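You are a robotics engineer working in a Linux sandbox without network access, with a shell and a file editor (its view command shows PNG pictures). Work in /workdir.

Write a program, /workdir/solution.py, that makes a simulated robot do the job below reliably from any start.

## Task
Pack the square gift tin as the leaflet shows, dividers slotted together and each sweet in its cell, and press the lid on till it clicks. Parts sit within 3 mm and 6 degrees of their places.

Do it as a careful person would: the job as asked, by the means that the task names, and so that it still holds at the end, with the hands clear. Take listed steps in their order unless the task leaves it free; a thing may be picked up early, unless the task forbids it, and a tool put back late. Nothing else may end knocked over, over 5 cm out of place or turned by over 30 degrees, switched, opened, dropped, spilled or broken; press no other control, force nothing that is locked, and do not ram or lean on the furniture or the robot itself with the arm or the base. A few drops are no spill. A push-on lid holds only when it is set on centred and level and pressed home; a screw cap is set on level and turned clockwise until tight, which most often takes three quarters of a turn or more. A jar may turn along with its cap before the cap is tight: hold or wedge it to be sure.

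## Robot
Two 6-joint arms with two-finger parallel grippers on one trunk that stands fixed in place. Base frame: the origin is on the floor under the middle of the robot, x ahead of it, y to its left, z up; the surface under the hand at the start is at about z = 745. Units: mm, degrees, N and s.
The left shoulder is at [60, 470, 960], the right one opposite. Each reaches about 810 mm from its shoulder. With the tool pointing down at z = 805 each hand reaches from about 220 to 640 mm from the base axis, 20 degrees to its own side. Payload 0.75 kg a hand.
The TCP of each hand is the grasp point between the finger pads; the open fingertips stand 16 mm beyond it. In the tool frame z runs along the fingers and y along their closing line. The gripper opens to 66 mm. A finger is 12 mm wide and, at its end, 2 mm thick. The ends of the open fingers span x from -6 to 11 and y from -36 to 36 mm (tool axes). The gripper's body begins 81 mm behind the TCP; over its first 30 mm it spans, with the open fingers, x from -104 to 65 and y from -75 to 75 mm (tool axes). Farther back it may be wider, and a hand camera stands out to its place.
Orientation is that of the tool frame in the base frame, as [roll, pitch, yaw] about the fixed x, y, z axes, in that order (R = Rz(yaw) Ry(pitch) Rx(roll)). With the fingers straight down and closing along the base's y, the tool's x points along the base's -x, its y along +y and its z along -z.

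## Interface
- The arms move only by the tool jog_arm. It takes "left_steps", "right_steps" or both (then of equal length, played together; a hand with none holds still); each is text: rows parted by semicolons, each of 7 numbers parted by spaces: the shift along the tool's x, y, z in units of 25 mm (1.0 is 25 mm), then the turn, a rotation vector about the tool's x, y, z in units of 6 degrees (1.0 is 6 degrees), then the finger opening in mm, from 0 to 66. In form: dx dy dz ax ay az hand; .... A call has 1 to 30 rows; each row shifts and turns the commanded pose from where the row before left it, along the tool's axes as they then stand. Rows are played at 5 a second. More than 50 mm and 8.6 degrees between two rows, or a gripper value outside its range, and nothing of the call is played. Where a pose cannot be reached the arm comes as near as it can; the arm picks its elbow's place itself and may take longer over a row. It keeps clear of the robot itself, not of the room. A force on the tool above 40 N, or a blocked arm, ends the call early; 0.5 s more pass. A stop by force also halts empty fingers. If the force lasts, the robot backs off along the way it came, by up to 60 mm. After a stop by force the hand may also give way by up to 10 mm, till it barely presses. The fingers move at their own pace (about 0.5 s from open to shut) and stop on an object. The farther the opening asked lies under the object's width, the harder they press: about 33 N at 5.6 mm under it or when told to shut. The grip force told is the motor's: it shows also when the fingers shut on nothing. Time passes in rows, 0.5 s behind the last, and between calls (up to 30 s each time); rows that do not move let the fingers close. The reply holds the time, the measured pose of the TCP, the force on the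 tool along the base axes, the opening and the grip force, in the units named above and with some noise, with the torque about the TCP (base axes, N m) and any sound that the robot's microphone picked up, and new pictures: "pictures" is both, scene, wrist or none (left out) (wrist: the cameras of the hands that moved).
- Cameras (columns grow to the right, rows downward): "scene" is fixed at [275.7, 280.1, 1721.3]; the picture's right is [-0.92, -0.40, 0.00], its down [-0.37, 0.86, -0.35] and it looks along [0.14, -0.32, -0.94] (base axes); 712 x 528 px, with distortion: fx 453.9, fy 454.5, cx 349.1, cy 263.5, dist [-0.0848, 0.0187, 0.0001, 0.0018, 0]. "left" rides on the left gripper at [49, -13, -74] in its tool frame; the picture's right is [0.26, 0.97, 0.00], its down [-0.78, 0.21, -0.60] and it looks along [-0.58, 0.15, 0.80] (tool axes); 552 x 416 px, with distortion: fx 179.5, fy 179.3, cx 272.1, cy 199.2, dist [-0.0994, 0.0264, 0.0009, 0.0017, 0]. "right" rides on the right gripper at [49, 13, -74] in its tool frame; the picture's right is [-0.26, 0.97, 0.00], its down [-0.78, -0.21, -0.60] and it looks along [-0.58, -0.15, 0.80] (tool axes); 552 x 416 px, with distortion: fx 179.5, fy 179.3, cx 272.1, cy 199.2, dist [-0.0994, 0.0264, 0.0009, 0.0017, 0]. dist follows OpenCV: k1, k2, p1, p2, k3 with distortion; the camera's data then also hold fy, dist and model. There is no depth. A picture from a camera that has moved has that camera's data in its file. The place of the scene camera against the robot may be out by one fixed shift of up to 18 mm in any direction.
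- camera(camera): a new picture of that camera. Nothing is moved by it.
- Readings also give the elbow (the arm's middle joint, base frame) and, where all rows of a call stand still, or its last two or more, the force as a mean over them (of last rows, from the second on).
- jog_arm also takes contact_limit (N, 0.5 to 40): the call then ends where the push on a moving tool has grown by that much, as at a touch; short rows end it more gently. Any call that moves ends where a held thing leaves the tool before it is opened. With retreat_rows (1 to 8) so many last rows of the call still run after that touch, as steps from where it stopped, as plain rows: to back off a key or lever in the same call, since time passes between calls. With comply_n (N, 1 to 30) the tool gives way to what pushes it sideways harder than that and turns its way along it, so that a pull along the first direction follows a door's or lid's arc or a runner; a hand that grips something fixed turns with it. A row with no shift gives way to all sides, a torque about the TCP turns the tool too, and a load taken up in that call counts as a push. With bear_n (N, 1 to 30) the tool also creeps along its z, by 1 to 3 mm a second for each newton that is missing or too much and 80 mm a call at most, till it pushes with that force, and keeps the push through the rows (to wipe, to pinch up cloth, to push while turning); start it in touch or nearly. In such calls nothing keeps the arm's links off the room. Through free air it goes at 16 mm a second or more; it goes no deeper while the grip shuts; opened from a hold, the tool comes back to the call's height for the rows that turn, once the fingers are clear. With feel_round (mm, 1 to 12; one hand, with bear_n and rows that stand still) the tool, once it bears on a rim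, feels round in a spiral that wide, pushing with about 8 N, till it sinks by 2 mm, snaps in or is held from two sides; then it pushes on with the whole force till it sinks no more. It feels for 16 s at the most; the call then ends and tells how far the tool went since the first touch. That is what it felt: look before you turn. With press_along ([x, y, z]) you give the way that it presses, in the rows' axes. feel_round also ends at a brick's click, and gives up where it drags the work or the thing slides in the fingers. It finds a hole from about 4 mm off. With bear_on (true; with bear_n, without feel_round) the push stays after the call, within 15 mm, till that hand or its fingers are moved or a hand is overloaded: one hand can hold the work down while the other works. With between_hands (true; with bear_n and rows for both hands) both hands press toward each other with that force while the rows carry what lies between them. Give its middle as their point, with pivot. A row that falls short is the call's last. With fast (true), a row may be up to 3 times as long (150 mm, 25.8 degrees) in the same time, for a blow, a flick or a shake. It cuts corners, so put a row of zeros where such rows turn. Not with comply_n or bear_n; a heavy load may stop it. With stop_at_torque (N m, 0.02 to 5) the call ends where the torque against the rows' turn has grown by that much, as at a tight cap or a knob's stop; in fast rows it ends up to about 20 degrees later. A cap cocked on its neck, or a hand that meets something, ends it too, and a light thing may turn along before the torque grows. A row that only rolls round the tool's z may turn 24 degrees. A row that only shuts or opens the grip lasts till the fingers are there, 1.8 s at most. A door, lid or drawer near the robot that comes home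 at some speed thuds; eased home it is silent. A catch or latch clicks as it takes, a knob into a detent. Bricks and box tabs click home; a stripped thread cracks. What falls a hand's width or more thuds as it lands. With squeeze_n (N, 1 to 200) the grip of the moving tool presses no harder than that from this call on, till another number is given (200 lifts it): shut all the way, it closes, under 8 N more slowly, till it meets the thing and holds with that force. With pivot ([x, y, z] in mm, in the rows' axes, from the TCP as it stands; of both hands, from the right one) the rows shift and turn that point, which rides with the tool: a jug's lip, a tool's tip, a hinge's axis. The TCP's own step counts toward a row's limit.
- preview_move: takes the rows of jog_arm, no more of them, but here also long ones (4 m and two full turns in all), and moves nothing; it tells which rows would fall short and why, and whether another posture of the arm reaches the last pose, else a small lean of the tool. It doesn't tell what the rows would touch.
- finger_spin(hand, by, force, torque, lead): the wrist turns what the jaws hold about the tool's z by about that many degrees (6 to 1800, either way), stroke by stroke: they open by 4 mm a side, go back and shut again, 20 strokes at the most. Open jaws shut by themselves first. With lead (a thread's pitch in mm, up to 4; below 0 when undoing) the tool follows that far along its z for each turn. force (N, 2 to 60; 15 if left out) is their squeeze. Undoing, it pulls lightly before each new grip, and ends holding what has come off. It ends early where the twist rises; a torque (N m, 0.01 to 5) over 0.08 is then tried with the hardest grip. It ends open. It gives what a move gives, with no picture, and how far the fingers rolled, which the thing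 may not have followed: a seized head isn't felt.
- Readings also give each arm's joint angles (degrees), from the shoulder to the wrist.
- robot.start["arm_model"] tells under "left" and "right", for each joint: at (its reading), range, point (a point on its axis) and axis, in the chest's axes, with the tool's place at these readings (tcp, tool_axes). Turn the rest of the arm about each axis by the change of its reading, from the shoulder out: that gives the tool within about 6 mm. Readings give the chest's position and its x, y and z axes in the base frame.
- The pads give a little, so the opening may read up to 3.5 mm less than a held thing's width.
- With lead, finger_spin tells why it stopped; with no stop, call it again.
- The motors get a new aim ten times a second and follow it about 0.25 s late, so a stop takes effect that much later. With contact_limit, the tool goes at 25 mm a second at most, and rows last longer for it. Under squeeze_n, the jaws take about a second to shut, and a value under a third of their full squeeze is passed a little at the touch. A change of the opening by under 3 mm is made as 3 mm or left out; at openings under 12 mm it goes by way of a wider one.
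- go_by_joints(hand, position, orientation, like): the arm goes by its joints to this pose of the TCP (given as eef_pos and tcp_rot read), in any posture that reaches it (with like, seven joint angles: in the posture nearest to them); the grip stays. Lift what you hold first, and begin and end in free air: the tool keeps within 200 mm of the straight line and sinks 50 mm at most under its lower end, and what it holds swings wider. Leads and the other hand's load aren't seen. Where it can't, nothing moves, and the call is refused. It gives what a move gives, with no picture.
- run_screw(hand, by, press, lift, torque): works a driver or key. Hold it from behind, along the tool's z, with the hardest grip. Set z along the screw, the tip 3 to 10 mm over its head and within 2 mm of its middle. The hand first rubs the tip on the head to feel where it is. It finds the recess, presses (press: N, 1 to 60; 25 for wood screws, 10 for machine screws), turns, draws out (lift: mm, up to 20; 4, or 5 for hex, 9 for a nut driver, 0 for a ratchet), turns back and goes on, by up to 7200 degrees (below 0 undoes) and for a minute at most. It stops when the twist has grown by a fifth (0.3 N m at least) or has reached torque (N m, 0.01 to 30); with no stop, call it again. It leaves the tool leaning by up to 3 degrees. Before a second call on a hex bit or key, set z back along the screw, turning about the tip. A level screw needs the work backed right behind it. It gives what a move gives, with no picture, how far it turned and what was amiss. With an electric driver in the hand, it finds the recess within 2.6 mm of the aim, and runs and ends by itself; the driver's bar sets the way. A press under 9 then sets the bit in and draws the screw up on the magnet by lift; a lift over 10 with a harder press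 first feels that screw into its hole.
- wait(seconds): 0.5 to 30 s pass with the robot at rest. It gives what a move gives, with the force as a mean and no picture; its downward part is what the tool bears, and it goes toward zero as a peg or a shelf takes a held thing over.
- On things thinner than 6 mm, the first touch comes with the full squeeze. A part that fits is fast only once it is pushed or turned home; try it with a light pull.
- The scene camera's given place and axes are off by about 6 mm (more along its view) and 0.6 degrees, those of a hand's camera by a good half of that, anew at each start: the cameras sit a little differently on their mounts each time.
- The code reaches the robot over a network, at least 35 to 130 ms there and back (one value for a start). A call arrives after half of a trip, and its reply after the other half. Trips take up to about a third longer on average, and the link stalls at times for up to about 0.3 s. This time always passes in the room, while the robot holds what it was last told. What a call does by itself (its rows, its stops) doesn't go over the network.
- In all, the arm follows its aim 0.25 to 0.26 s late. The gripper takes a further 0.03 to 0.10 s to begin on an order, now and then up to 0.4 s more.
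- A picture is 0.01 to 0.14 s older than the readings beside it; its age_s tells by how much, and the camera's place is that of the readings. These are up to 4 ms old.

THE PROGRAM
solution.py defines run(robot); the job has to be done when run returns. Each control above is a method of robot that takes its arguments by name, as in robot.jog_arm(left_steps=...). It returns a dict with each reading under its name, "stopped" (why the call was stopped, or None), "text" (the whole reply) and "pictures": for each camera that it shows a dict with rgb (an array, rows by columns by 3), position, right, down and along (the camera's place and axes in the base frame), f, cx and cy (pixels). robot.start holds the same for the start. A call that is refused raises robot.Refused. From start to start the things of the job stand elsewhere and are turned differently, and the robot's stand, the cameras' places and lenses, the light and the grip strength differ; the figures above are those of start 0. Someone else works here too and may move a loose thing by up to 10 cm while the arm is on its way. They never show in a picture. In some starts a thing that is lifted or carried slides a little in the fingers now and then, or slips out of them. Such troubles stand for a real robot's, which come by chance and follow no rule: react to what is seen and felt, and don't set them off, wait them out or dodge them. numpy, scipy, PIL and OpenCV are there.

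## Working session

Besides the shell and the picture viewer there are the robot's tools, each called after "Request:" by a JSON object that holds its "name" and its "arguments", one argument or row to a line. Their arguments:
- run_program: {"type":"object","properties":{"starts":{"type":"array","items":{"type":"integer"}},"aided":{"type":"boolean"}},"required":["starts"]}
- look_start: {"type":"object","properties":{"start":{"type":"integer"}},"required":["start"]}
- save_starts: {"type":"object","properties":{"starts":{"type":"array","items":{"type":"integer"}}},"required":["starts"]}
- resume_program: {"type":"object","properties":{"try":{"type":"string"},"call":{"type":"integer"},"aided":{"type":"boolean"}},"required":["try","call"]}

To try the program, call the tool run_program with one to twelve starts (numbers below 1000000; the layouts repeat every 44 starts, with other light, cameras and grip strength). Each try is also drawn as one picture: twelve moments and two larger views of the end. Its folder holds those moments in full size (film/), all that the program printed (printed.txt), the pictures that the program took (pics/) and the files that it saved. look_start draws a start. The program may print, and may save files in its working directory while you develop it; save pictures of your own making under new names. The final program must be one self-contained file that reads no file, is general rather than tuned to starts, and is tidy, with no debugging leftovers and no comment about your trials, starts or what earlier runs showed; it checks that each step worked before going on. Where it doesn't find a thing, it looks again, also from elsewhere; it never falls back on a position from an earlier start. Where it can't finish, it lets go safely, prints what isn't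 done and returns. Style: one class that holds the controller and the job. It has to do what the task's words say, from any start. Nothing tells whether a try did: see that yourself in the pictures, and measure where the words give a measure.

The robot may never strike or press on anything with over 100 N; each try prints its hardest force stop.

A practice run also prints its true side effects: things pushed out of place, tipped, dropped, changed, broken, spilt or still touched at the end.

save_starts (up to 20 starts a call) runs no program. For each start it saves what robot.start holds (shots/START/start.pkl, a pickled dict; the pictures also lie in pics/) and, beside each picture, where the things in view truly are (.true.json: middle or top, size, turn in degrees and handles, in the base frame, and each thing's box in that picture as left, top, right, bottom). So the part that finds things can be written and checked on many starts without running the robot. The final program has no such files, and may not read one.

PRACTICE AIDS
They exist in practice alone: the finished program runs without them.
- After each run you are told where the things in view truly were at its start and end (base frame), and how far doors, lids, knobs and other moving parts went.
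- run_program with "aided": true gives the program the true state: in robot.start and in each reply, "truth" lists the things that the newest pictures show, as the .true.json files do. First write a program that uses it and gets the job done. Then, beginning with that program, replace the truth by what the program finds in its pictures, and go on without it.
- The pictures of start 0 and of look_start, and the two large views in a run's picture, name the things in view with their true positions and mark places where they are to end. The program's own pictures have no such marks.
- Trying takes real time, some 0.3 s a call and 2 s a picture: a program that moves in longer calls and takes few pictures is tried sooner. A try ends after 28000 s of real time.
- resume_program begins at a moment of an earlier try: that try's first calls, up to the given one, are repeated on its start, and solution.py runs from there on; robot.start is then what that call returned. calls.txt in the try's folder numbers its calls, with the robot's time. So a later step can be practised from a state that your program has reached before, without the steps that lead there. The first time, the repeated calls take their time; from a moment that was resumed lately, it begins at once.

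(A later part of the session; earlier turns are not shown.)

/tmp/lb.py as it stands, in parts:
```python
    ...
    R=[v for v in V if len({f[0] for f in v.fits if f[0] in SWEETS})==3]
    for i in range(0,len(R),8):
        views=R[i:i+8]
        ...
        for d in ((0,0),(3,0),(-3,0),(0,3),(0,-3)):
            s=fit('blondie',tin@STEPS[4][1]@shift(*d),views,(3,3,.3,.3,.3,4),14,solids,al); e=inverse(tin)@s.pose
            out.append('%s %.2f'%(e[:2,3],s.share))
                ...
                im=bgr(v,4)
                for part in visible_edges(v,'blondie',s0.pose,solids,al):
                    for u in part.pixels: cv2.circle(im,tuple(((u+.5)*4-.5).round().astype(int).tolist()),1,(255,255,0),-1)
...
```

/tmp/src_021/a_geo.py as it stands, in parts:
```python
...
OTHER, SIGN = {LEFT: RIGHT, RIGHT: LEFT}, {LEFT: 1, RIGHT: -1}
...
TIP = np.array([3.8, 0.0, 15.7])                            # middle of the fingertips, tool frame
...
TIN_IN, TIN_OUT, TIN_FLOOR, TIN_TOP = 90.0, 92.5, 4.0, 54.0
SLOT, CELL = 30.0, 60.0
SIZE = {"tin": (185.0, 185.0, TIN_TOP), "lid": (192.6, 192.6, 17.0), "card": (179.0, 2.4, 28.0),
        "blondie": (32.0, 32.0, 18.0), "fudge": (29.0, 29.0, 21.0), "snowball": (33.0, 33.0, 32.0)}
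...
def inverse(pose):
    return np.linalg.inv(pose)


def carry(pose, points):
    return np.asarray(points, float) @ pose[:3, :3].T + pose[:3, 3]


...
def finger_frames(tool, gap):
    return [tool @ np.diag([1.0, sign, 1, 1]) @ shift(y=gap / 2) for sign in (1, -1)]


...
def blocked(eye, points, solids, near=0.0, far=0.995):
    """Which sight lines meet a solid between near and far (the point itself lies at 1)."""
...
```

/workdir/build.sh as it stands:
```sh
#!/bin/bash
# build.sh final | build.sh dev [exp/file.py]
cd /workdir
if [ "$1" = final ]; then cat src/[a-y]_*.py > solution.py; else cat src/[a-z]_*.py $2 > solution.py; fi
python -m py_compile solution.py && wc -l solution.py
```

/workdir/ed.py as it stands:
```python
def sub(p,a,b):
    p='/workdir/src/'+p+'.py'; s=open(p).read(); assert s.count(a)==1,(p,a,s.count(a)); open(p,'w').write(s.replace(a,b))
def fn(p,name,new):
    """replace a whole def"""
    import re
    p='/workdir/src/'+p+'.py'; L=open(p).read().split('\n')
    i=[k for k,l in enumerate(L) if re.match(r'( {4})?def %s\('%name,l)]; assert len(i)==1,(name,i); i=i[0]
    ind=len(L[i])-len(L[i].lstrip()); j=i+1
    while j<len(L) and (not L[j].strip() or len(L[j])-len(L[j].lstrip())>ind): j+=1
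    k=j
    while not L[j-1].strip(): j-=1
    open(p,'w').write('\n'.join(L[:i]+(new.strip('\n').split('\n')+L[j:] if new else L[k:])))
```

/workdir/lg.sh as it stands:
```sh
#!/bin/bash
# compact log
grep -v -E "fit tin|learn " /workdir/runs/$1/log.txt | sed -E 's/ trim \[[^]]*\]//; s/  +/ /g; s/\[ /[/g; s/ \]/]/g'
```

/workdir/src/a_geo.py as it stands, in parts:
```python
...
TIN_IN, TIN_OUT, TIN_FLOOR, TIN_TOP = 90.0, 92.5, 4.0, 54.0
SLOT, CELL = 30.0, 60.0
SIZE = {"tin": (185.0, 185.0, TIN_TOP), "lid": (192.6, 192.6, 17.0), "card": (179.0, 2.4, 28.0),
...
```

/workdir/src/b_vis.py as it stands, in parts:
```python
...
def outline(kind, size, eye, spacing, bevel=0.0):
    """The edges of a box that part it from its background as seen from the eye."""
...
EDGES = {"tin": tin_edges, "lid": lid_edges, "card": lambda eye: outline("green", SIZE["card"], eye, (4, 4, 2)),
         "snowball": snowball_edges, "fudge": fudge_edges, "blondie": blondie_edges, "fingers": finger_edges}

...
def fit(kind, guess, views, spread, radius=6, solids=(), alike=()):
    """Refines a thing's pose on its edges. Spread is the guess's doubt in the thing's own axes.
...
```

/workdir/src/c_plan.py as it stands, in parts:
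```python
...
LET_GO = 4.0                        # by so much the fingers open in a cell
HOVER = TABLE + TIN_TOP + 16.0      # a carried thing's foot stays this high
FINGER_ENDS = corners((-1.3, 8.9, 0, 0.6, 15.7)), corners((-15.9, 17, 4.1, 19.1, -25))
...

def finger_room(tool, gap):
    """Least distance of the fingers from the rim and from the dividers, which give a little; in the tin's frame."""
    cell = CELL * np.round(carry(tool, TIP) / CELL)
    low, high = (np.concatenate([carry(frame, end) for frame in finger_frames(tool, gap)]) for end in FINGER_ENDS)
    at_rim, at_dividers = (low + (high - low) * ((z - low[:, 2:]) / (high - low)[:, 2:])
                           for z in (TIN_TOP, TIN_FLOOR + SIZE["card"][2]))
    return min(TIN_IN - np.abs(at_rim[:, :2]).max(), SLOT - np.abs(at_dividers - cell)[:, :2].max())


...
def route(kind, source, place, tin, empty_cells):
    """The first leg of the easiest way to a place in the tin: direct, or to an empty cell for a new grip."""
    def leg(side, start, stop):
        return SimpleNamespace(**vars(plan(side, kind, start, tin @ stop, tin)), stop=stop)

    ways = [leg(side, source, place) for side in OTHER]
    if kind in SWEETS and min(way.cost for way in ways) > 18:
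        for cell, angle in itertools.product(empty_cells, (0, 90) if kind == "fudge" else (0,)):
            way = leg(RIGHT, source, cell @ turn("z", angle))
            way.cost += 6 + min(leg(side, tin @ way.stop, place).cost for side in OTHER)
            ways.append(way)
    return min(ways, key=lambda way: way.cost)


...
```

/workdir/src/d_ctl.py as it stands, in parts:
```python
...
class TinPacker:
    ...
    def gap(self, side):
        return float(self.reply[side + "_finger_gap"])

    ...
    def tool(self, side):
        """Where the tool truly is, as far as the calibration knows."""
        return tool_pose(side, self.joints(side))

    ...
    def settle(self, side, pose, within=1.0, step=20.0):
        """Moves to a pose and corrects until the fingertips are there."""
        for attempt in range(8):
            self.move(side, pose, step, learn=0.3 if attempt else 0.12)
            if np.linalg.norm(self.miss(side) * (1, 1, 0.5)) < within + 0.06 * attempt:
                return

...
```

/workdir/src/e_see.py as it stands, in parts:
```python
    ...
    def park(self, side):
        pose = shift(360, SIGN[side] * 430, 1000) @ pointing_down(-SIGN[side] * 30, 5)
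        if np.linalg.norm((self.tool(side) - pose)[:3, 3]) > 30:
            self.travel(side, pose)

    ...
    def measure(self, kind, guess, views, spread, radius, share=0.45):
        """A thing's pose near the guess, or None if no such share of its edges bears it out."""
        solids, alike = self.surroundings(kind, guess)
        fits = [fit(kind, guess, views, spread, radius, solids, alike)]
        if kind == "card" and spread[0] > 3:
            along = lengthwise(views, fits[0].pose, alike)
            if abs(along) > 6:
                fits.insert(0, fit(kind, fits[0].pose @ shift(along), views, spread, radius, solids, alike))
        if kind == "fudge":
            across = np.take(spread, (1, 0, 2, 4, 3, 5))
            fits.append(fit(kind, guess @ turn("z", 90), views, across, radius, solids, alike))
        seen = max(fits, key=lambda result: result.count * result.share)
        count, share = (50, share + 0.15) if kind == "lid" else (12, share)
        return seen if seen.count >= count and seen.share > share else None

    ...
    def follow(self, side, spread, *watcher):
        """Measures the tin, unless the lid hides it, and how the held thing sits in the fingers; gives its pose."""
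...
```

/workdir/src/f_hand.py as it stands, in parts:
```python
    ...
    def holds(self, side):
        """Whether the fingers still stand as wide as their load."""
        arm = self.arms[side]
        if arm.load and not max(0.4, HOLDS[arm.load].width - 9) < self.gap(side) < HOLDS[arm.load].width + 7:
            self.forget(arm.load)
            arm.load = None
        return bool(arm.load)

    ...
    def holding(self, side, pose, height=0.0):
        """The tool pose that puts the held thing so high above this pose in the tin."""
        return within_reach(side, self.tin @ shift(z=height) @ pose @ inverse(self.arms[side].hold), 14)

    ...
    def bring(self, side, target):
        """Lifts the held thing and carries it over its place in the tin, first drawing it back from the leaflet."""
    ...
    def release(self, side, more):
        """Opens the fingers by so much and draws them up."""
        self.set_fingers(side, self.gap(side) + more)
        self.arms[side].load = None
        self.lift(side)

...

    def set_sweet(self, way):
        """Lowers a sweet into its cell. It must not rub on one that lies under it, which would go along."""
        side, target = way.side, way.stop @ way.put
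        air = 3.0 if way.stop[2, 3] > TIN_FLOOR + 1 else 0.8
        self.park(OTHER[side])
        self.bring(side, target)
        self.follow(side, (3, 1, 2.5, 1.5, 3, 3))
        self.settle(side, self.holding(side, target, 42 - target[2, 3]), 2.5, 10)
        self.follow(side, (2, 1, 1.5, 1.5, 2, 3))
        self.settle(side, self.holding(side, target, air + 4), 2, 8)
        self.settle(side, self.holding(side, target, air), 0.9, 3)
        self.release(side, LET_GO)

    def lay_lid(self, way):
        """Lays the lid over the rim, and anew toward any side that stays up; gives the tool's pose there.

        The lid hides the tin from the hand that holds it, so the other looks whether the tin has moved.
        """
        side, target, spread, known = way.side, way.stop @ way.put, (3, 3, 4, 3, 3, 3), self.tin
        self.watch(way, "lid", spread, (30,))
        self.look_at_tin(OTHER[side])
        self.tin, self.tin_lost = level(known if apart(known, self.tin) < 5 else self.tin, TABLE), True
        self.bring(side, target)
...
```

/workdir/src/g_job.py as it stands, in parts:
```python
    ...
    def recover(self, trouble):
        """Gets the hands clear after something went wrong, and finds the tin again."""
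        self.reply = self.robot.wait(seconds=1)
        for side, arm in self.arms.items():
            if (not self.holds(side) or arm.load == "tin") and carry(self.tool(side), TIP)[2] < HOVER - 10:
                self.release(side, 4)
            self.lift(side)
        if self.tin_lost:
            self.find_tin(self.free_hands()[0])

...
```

View /workdir/v/a.png

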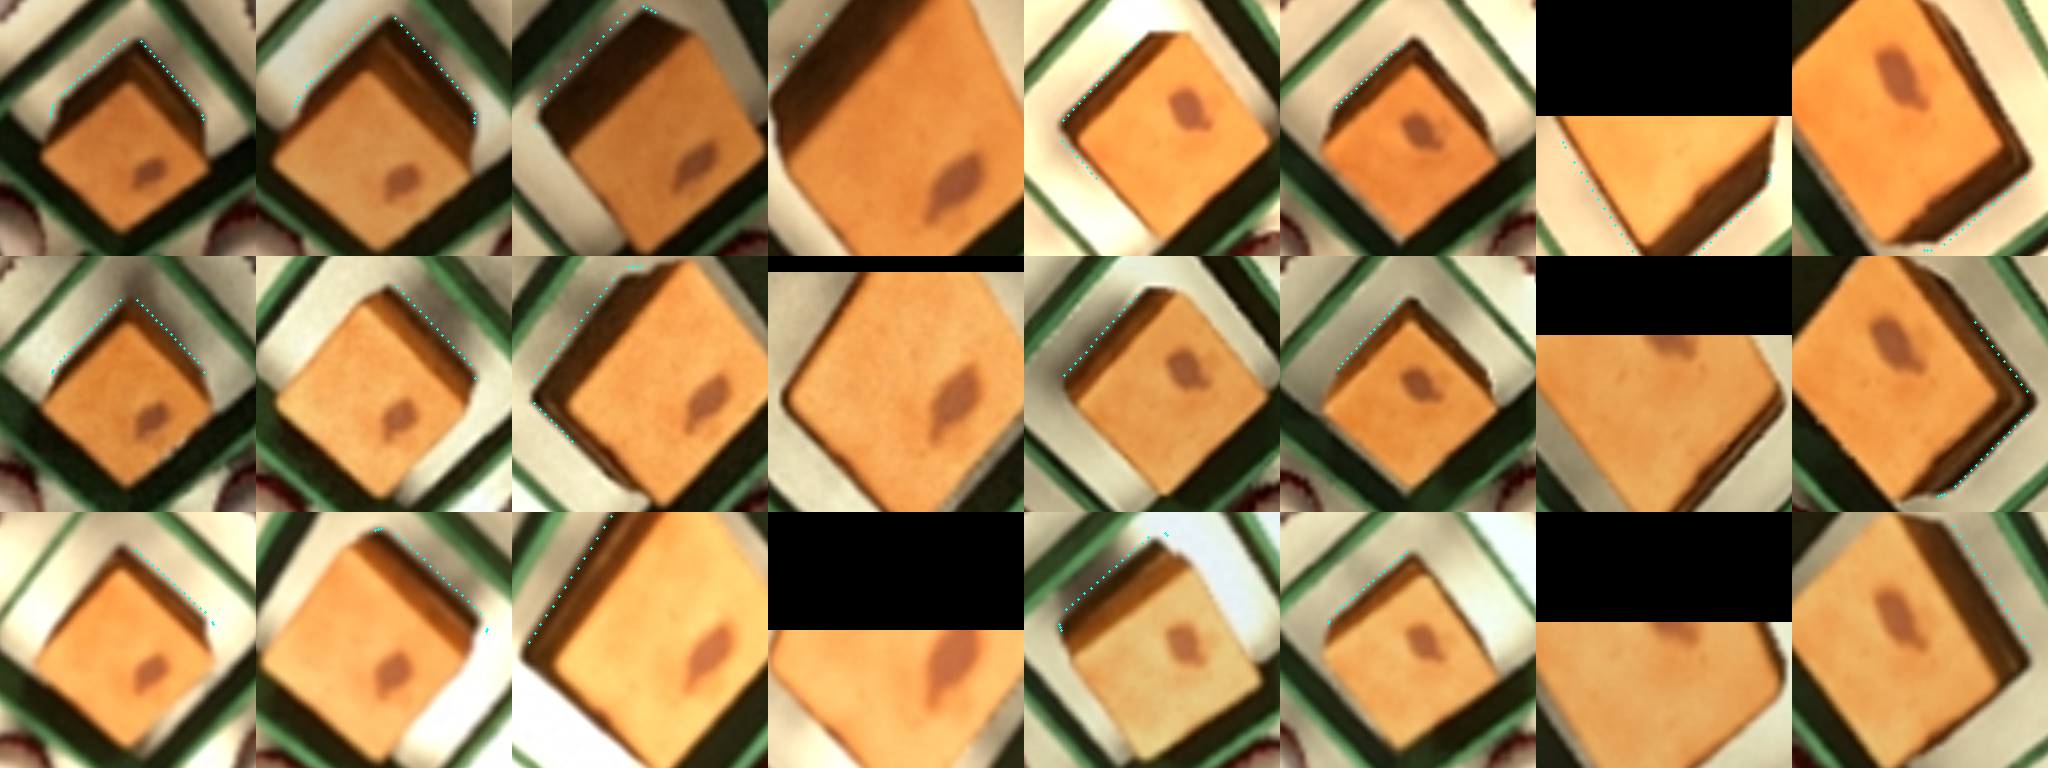

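```bash
cd /workdir && cat > /tmp/e3.py <<'E'
from ed import *
sub('b_vis','''         "snowball": snowball_edges, "fudge": fudge_edges, "blondie": blondie_edges, "fingers": finger_edges}''',
'''         "snowball": snowball_edges, "fudge": fudge_edges, "blondie": blondie_edges, "fingers": finger_edges,
         "covered blondie": lambda eye: outline("brown", SIZE["blondie"], eye, (2, 2, 2.5), 1.5)}''')
E
PYTHONPATH=.:$PYTHONPATH python /tmp/e3.py; sed -i "s/s=fit('blondie'/s=fit('covered blondie'/; s/visible_edges(v,'blondie'/visible_edges(v,'covered blondie'/" /tmp/lb.py; PYTHONPATH=.:$PYTHONPATH python /tmp/lb.py 024 start46 | grep -v array; sed 's/range(0,len(R),8)/range(0,len(R),4)/; s/i+8/i+4/' /tmp/lb.py > /tmp/lb4.py;  PYTHONPATH=.:$PYTHONPATH python /tmp/lb4.py 023_start[12][23] start23 | grep -v array
```

```text
024_start46 true [-0.  0.] est [ 0.3 -0.1] 1.00 [ 0.3 -0.1] 1.00 [ 0.3 -0.1] 1.00 [ 0.2 -0.1] 1.00 [ 0.3 -0.1] 1.00
024_start47 true [-0.  0.] est [-0.   0.5] 1.00 [-0.   0.5] 1.00 [-0.   0.5] 1.00 [-0.   0.5] 1.00 [-0.   0.5] 1.00
024_start47 true [-0.  0.] est [0.1 0.3] 1.00 [0.1 0.3] 1.00 [0.1 0.3] 1.00 [0.1 0.3] 1.00 [0.1 0.2] 1.00
024_start49 true [0. 0.] est [-0.3  0. ] 0.98 [-0.3 -0. ] 0.98 [-0.3  0. ] 0.98 [-0.3  0. ] 0.98 [-0.3 -0. ] 0.98
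024_start49 true [-0. -1.] est [-0.3 -0.5] 1.00 [-0.3 -0.5] 1.00 [-0.3 -0.5] 1.00 [-0.3 -0.5] 1.00 [-0.3 -0.6] 1.00
024_start50 true [-0. -0.] est [0.3 0.1] 1.00 [0.3 0.1] 1.00 [0.3 0.1] 1.00 [0.3 0.1] 1.00 [0.3 0.1] 1.00
024_start50 true [-0. -0.] est [ 0.4 -0.2] 1.00 [ 0.4 -0.2] 1.00 [ 0.4 -0.2] 1.00 [ 0.4 -0.2] 1.00 [ 0.4 -0.2] 1.00
024_start51 true [0. 0.] est [-0.3 -0.2] 0.97 [-0.3 -0.2] 0.97 [-0.3 -0.2] 0.97 [-0.3 -0.2] 0.97 [-0.3 -0.2] 0.97
024_start52 true [ 0. -1.] est [ 0.3 -0.8] 0.99 [ 0.3 -0.8] 0.99 [ 0.3 -0.8] 1.00 [ 0.3 -0.8] 0.99 [ 0.3 -0.8] 0.99
024_start53 true [0. 0.] est [-0.2 -0.1] 1.00 [-0.2 -0.1] 1.00 [-0.2 -0.1] 1.00 [-0.2 -0.1] 1.00 [-0.2 -0.1] 1.00
024_start53 true [-1. -0.] est [-0.4  0.1] 1.00 [-0.4  0.1] 1.00 [-0.4  0.1] 1.00 [-0.4  0.1] 1.00 [-0.4  0.1] 1.00
024_start54 true [ 1. -1.] est [ 0.5 -0.4] 0.98 [ 0.5 -0.4] 0.98 [ 0.5 -0.4] 0.98 [ 0.5 -0.4] 0.98 [ 0.5 -0.4] 0.98
024_start54 true [1. 0.] est [ 0.5 -0.4] 0.98 [ 0.5 -0.4] 0.98 [ 0.5 -0.4] 0.98 [ 0.5 -0.4] 0.98 [ 0.5 -0.4] 0.98
024_start55 true [-2. -0.] est [-1.2 -0.4] 1.00 [-1.2 -0.4] 1.00 [-1.2 -0.4] 1.00 [-1.2 -0.4] 1.00 [-1.2 -0.4] 1.00
024_start58 true [ 0. -0.] est [-0.3  0.2] 1.00 [-0.3  0.2] 1.00 [-0.3  0.2] 1.00 [-0.3  0.2] 1.00 [-0.3  0.3] 1.00
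024_start59 true [-1.  1.] est [-0.7  0.4] 1.00 [-0.7  0.4] 1.00 [-0.7  0.4] 1.00 [-0.7  0.4] 1.00 [-0.7  0.4] 1.00
024_start59 true [0. 1.] est [-0.  1.] 1.00 [-0.  1.] 1.00 [-0.  1.] 1.00 [-0.  1.] 1.00 [-0.  1.] 1.00
023_start12 true [-0.9  2. ] est [-0.2  2.5] 0.89 [-0.2  2.5] 0.89 [-0.3  2.5] 0.89 [-0.2  2.6] 0.89 [-0.2  2.5] 0.89
023_start13 true [ 0. -1.] est [-1.  -1.6] 0.91 [-1.  -1.6] 0.91 [-1.  -1.6] 0.91 [-1.  -1.6] 0.91 [-1.  -1.6] 0.91
023_start22 true [-1.  1.] est [-1.2  0.5] 1.00 [-1.1  0.5] 1.00 [-1.3  0.5] 1.00 [-1.2  0.5] 1.00 [-1.2  0.5] 1.00
023_start23 true [-4.1  3.9] est [-3.5  3.1] 0.95 [-3.5  3.1] 0.95 [-3.6  3.1] 0.95 [-3.5  3.1] 0.96 [-3.6  3. ] 1.00
023_start23 true [-3.1  2.9] est [-2.9  2.3] 1.00 [-2.9  2.3] 1.00 [-2.9  2.3] 1.00 [-2.9  2.3] 1.00 [-2.9  2.2] 1.00
```

```bash
cd /workdir && cat > /tmp/e4.py <<'E'
from ed import *
sub('e_see','''        fits = [fit(kind, guess, views, spread, radius, solids, alike)]
''','''        covered = kind == "blondie" and blocked(carry(guess, (0, 0, 60)), carry(guess, [(0, 0, 25)]), alike)[0]
        fits = [fit("covered blondie" if covered else kind, guess, views, spread, radius, solids, alike)]
''')
fn('c_plan','finger_room','''def fingers_at(tool, gap, z):
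    """The corners (x, y) of the fingers at a height."""
    low, high = (np.concatenate([carry(frame, end) for frame in finger_frames(tool, gap)]) for end in FINGER_ENDS)
    return (low + (high - low) * ((z - low[:, 2:]) / (high - low)[:, 2:]))[:, :2]


def finger_room(tool, gap):
    """Least distance of the fingers from the rim and from the dividers, which give a little; in the tin's frame."""
    cell = CELL * np.round(carry(tool, TIP)[:2] / CELL)
    return min(TIN_IN - np.abs(fingers_at(tool, gap, TIN_TOP)).max(),
               SLOT - np.abs(fingers_at(tool, gap, GRID_TOP) - cell).max())
''')
sub('a_geo','''SLOT, CELL = 30.0, 60.0''','''SLOT, CELL, GRID_TOP = 30.0, 60.0, 32.0''')
fn('f_hand','set_sweet','''    def set_sweet(self, way):
        """Lowers a sweet into its cell, but not so far that it drags one under it along, or that the
        opening fingers wedge between the dividers and lift them."""
        side, target = way.side, way.stop @ way.put

        def wedged(tool):
            return np.ptp(fingers_at(inverse(self.tin) @ tool, self.gap(side) + LET_GO, GRID_TOP), 0).max() > CELL - 4.4

        self.park(OTHER[side])
        self.bring(side, target)
        self.follow(side, (3, 1, 2.5, 1.5, 3, 3))
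        self.settle(side, self.holding(side, target, 42 - target[2, 3]), 2.5, 10)
        self.follow(side, (2, 1, 1.5, 1.5, 2, 3))
        least = 3.0 if way.stop[2, 3] > TIN_FLOOR + 1 else 0.8
        air = next(air for air in itertools.count(least, 0.5) if not wedged(self.holding(side, target, air - 1)))
        self.settle(side, self.holding(side, target, air + 4), 2, 8)
        for more in (0, 1.5, 3):
            self.settle(side, self.holding(side, target, air + more), 0.9, 3)
            if not wedged(self.tool(side)):
                break
        self.release(side, LET_GO)
''')
sub('f_hand','''inverse(self.arms[side].hold), 14)''','''inverse(self.arms[side].hold), 20)''')
sub('c_plan','''min(way.cost for way in ways) > 18:''','''min(way.cost for way in ways) > 13:''')
sub('g_job','''            if (not self.holds(side) or arm.load == "tin") and carry(self.tool(side), TIP)[2] < HOVER - 10:
                self.release(side, 4)
''','''            if (not self.holds(side) or arm.load == "tin") and not arm.opening:
                self.release(side, LET_GO)
''')
E
PYTHONPATH=.:$PYTHONPATH python /tmp/e4.py
for s in 50 53 59; do ./lg.sh 024_start$s | tac | grep -m1 -B60 "SNAP.*blondie.*4\.\]" | tac | grep -E "PICK|OFFSET|SNAP|fit blondie" | cut -c1-130 | head -14; done
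```

```text
SNAP 618 ('blondie', array([0., 0., 4.])) t 1122
 PICK right blondie [376. 23.] [30. -251.] cost 2.6 lean 8 roll 0 0 yaw 93 turn -90 notch 0.00
 fit blondie [180] at [375.7 22.4 767.7] 2.9 d [-0.4 -0.3 0. 0. -0. -0.] n 32 1.00
 fit blondie [181] at [375.7 22.6 767.6] 2.6 d [0.1 0.2 -0.1 -0. -0. -0.3] n 35 1.00
 PICK left blondie [376. 23.] [0. 0.] cost 3.6 lean 0 roll 0 0 yaw 3 turn -90 notch 0.00
 fit blondie [182] at [375.2 23.6 748.6] 2.2 d [-0.7 0.9 -0.4 -0. -0.1 -0.6] n 62 0.75
 fit blondie [183] at [374.7 23.4 748.4] 2.1 d [-0.5 -0.1 -0.2 -0. -0.1 -0.1] n 59 0.71
 fit blondie [184] at [374.6 21.1 812.3] -86.9 d [1.4 0.2 -0.4 0.1 -3.3 0.3] n 59 1.00
 fit blondie [185] at [375.5 22.8 785.7] -87.4 d [0. -0. 0.1 -0.3 -0.2 -0.] n 59 1.00
 fit blondie [186] at [375.5 23.3 748.3] -87.5 d [0.2 0. -0. 0. -0.2 -0.2] n 83 1.00
 OFFSET blondie [0. 0. 4.] [0.12 0.06 -0.01 -0.17 0.03 -0.31]
SNAP 658 ('blondie', array([0., 0., 22.])) t 1201
 PICK right blondie [417. -226.] [0. 0.] cost 2.6 lean 8 roll 0 0 yaw -0 turn 90 notch 0.00
 fit blondie [187] at [416.6 -227.5 748.8] -0.1 d [-0.5 -1. -0.8 0. -0.1 -0.1] n 66 1.00
SNAP 660 ('blondie', array([0., 0., 4.])) t 1147
 PICK right blondie [305. -60.] [-319. -117.] cost 0.7 lean 0 roll 0 0 yaw 85 turn 0 notch 0.00
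 fit blondie [184] at [304.4 -59.5 768.1] 85.0 d [0.3 0.3 -0. -0. -0. 0.1] n 31 1.00
 fit blondie [185] at [304.4 -59.9 768.1] 85.5 d [-0.4 0. 0. -0. -0. 0.6] n 35 1.00
 PICK right blondie [304. -60.] [0. 0.] cost 2.0 lean 0 roll 0 0 yaw 88 turn 0 notch 0.00
 fit blondie [186] at [304.5 -59.4 749.1] 87.2 d [0.2 -0.1 -0.1 0. -0.1 -0.4] n 61 0.73
 fit blondie [187] at [304.5 -59.6 749.1] 86.7 d [-0.2 -0. -0. 0. -0.1 -0.5] n 45 0.54
 fit blondie [188] at [305.1 -58. 814.6] 87.4 d [1.3 -0.4 -0.9 -0.3 -4. -0.2] n 57 0.98
 fit blondie [189] at [303.9 -59.5 787.3] 87.9 d [-0.2 0.1 0.3 0.6 0.2 0.3] n 55 0.95
 fit blondie [190] at [303.8 -59.6 749.1] 87.2 d [-0.3 0.4 -0.2 -0.1 -0.1 -0.5] n 61 0.76
 OFFSET blondie [0. 0. 4.] [-0.4 0.2 -0.09 -0.15 -0.09 -0.4]
SNAP 701 ('blondie', array([0., 0., 22.])) t 1224
 PICK right blondie [408. -383.] [0. 0.] cost 0.7 lean 0 roll 0 0 yaw -0 turn 0 notch 0.00
 fit blondie [191] at [408.8 -382.2 749.] -0.5 d [0.8 0.4 -0.5 -0. -0.1 -0.5] n 79 1.00
SNAP 596 ('blondie', array([0., 0., 4.])) t 1048
 PICK right blondie [337. -11.] [10. 217.] cost 1.2 lean 0 roll 0 0 yaw 89 turn 90 notch 0.00
 fit blondie [173] at [336.3 -10.3 767.6] 178.5 d [0.3 -0.3 0. -0. 0. -0.2] n 30 1.00
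 fit blondie [174] at [336.4 -10.4 767.5] 178.7 d [-0.1 0.1 -0.1 0. 0. 0.2] n 32 1.00
 PICK right blondie [337. -11.] [0. 0.] cost 3.5 lean 0 roll 0 0 yaw 0 turn 90 notch 0.00
 fit blondie [175] at [336.8 -10.4 749.3] -179.5 d [0.1 -0.6 -0.2 -0. 0.1 0.5] n 66 0.80
 fit blondie [176] at [336.6 -10.5 749.2] -179.4 d [0.2 0.2 -0.1 -0. 0.1 0.1] n 61 0.73
 fit blondie [177] at [335.2 -8.5 814.6] 90.5 d [1.1 -0.1 -0.5 0.1 -3.7 -0.1] n 55 0.98
 fit blondie [178] at [336.3 -10.2 787.4] 90.6 d [0. 0. -0. 0.3 -0.1 0.1] n 55 0.98
 fit blondie [179] at [336.3 -11.3 748.9] -89.4 d [1.1 -0.2 -0. 0.1 0.1 0.] n 62 0.79
 OFFSET blondie [0. 0. 4.] [0.04 1.17 0.08 -0.08 0.07 0.19]
SNAP 637 ('blondie', array([0., 0., 22.])) t 1124
 PICK right blondie [328. -228.] [0. 0.] cost 1.1 lean 0 roll 0 0 yaw -0 turn -90 notch 0.00
 fit blondie [180] at [328.2 -227.5 749.2] -0.3 d [-0.2 0.5 -0.3 -0. -0.1 -0.3] n 66 1.00
```

```bash
cd /workdir && ./build.sh dev
```

```text
1729 solution.py
```

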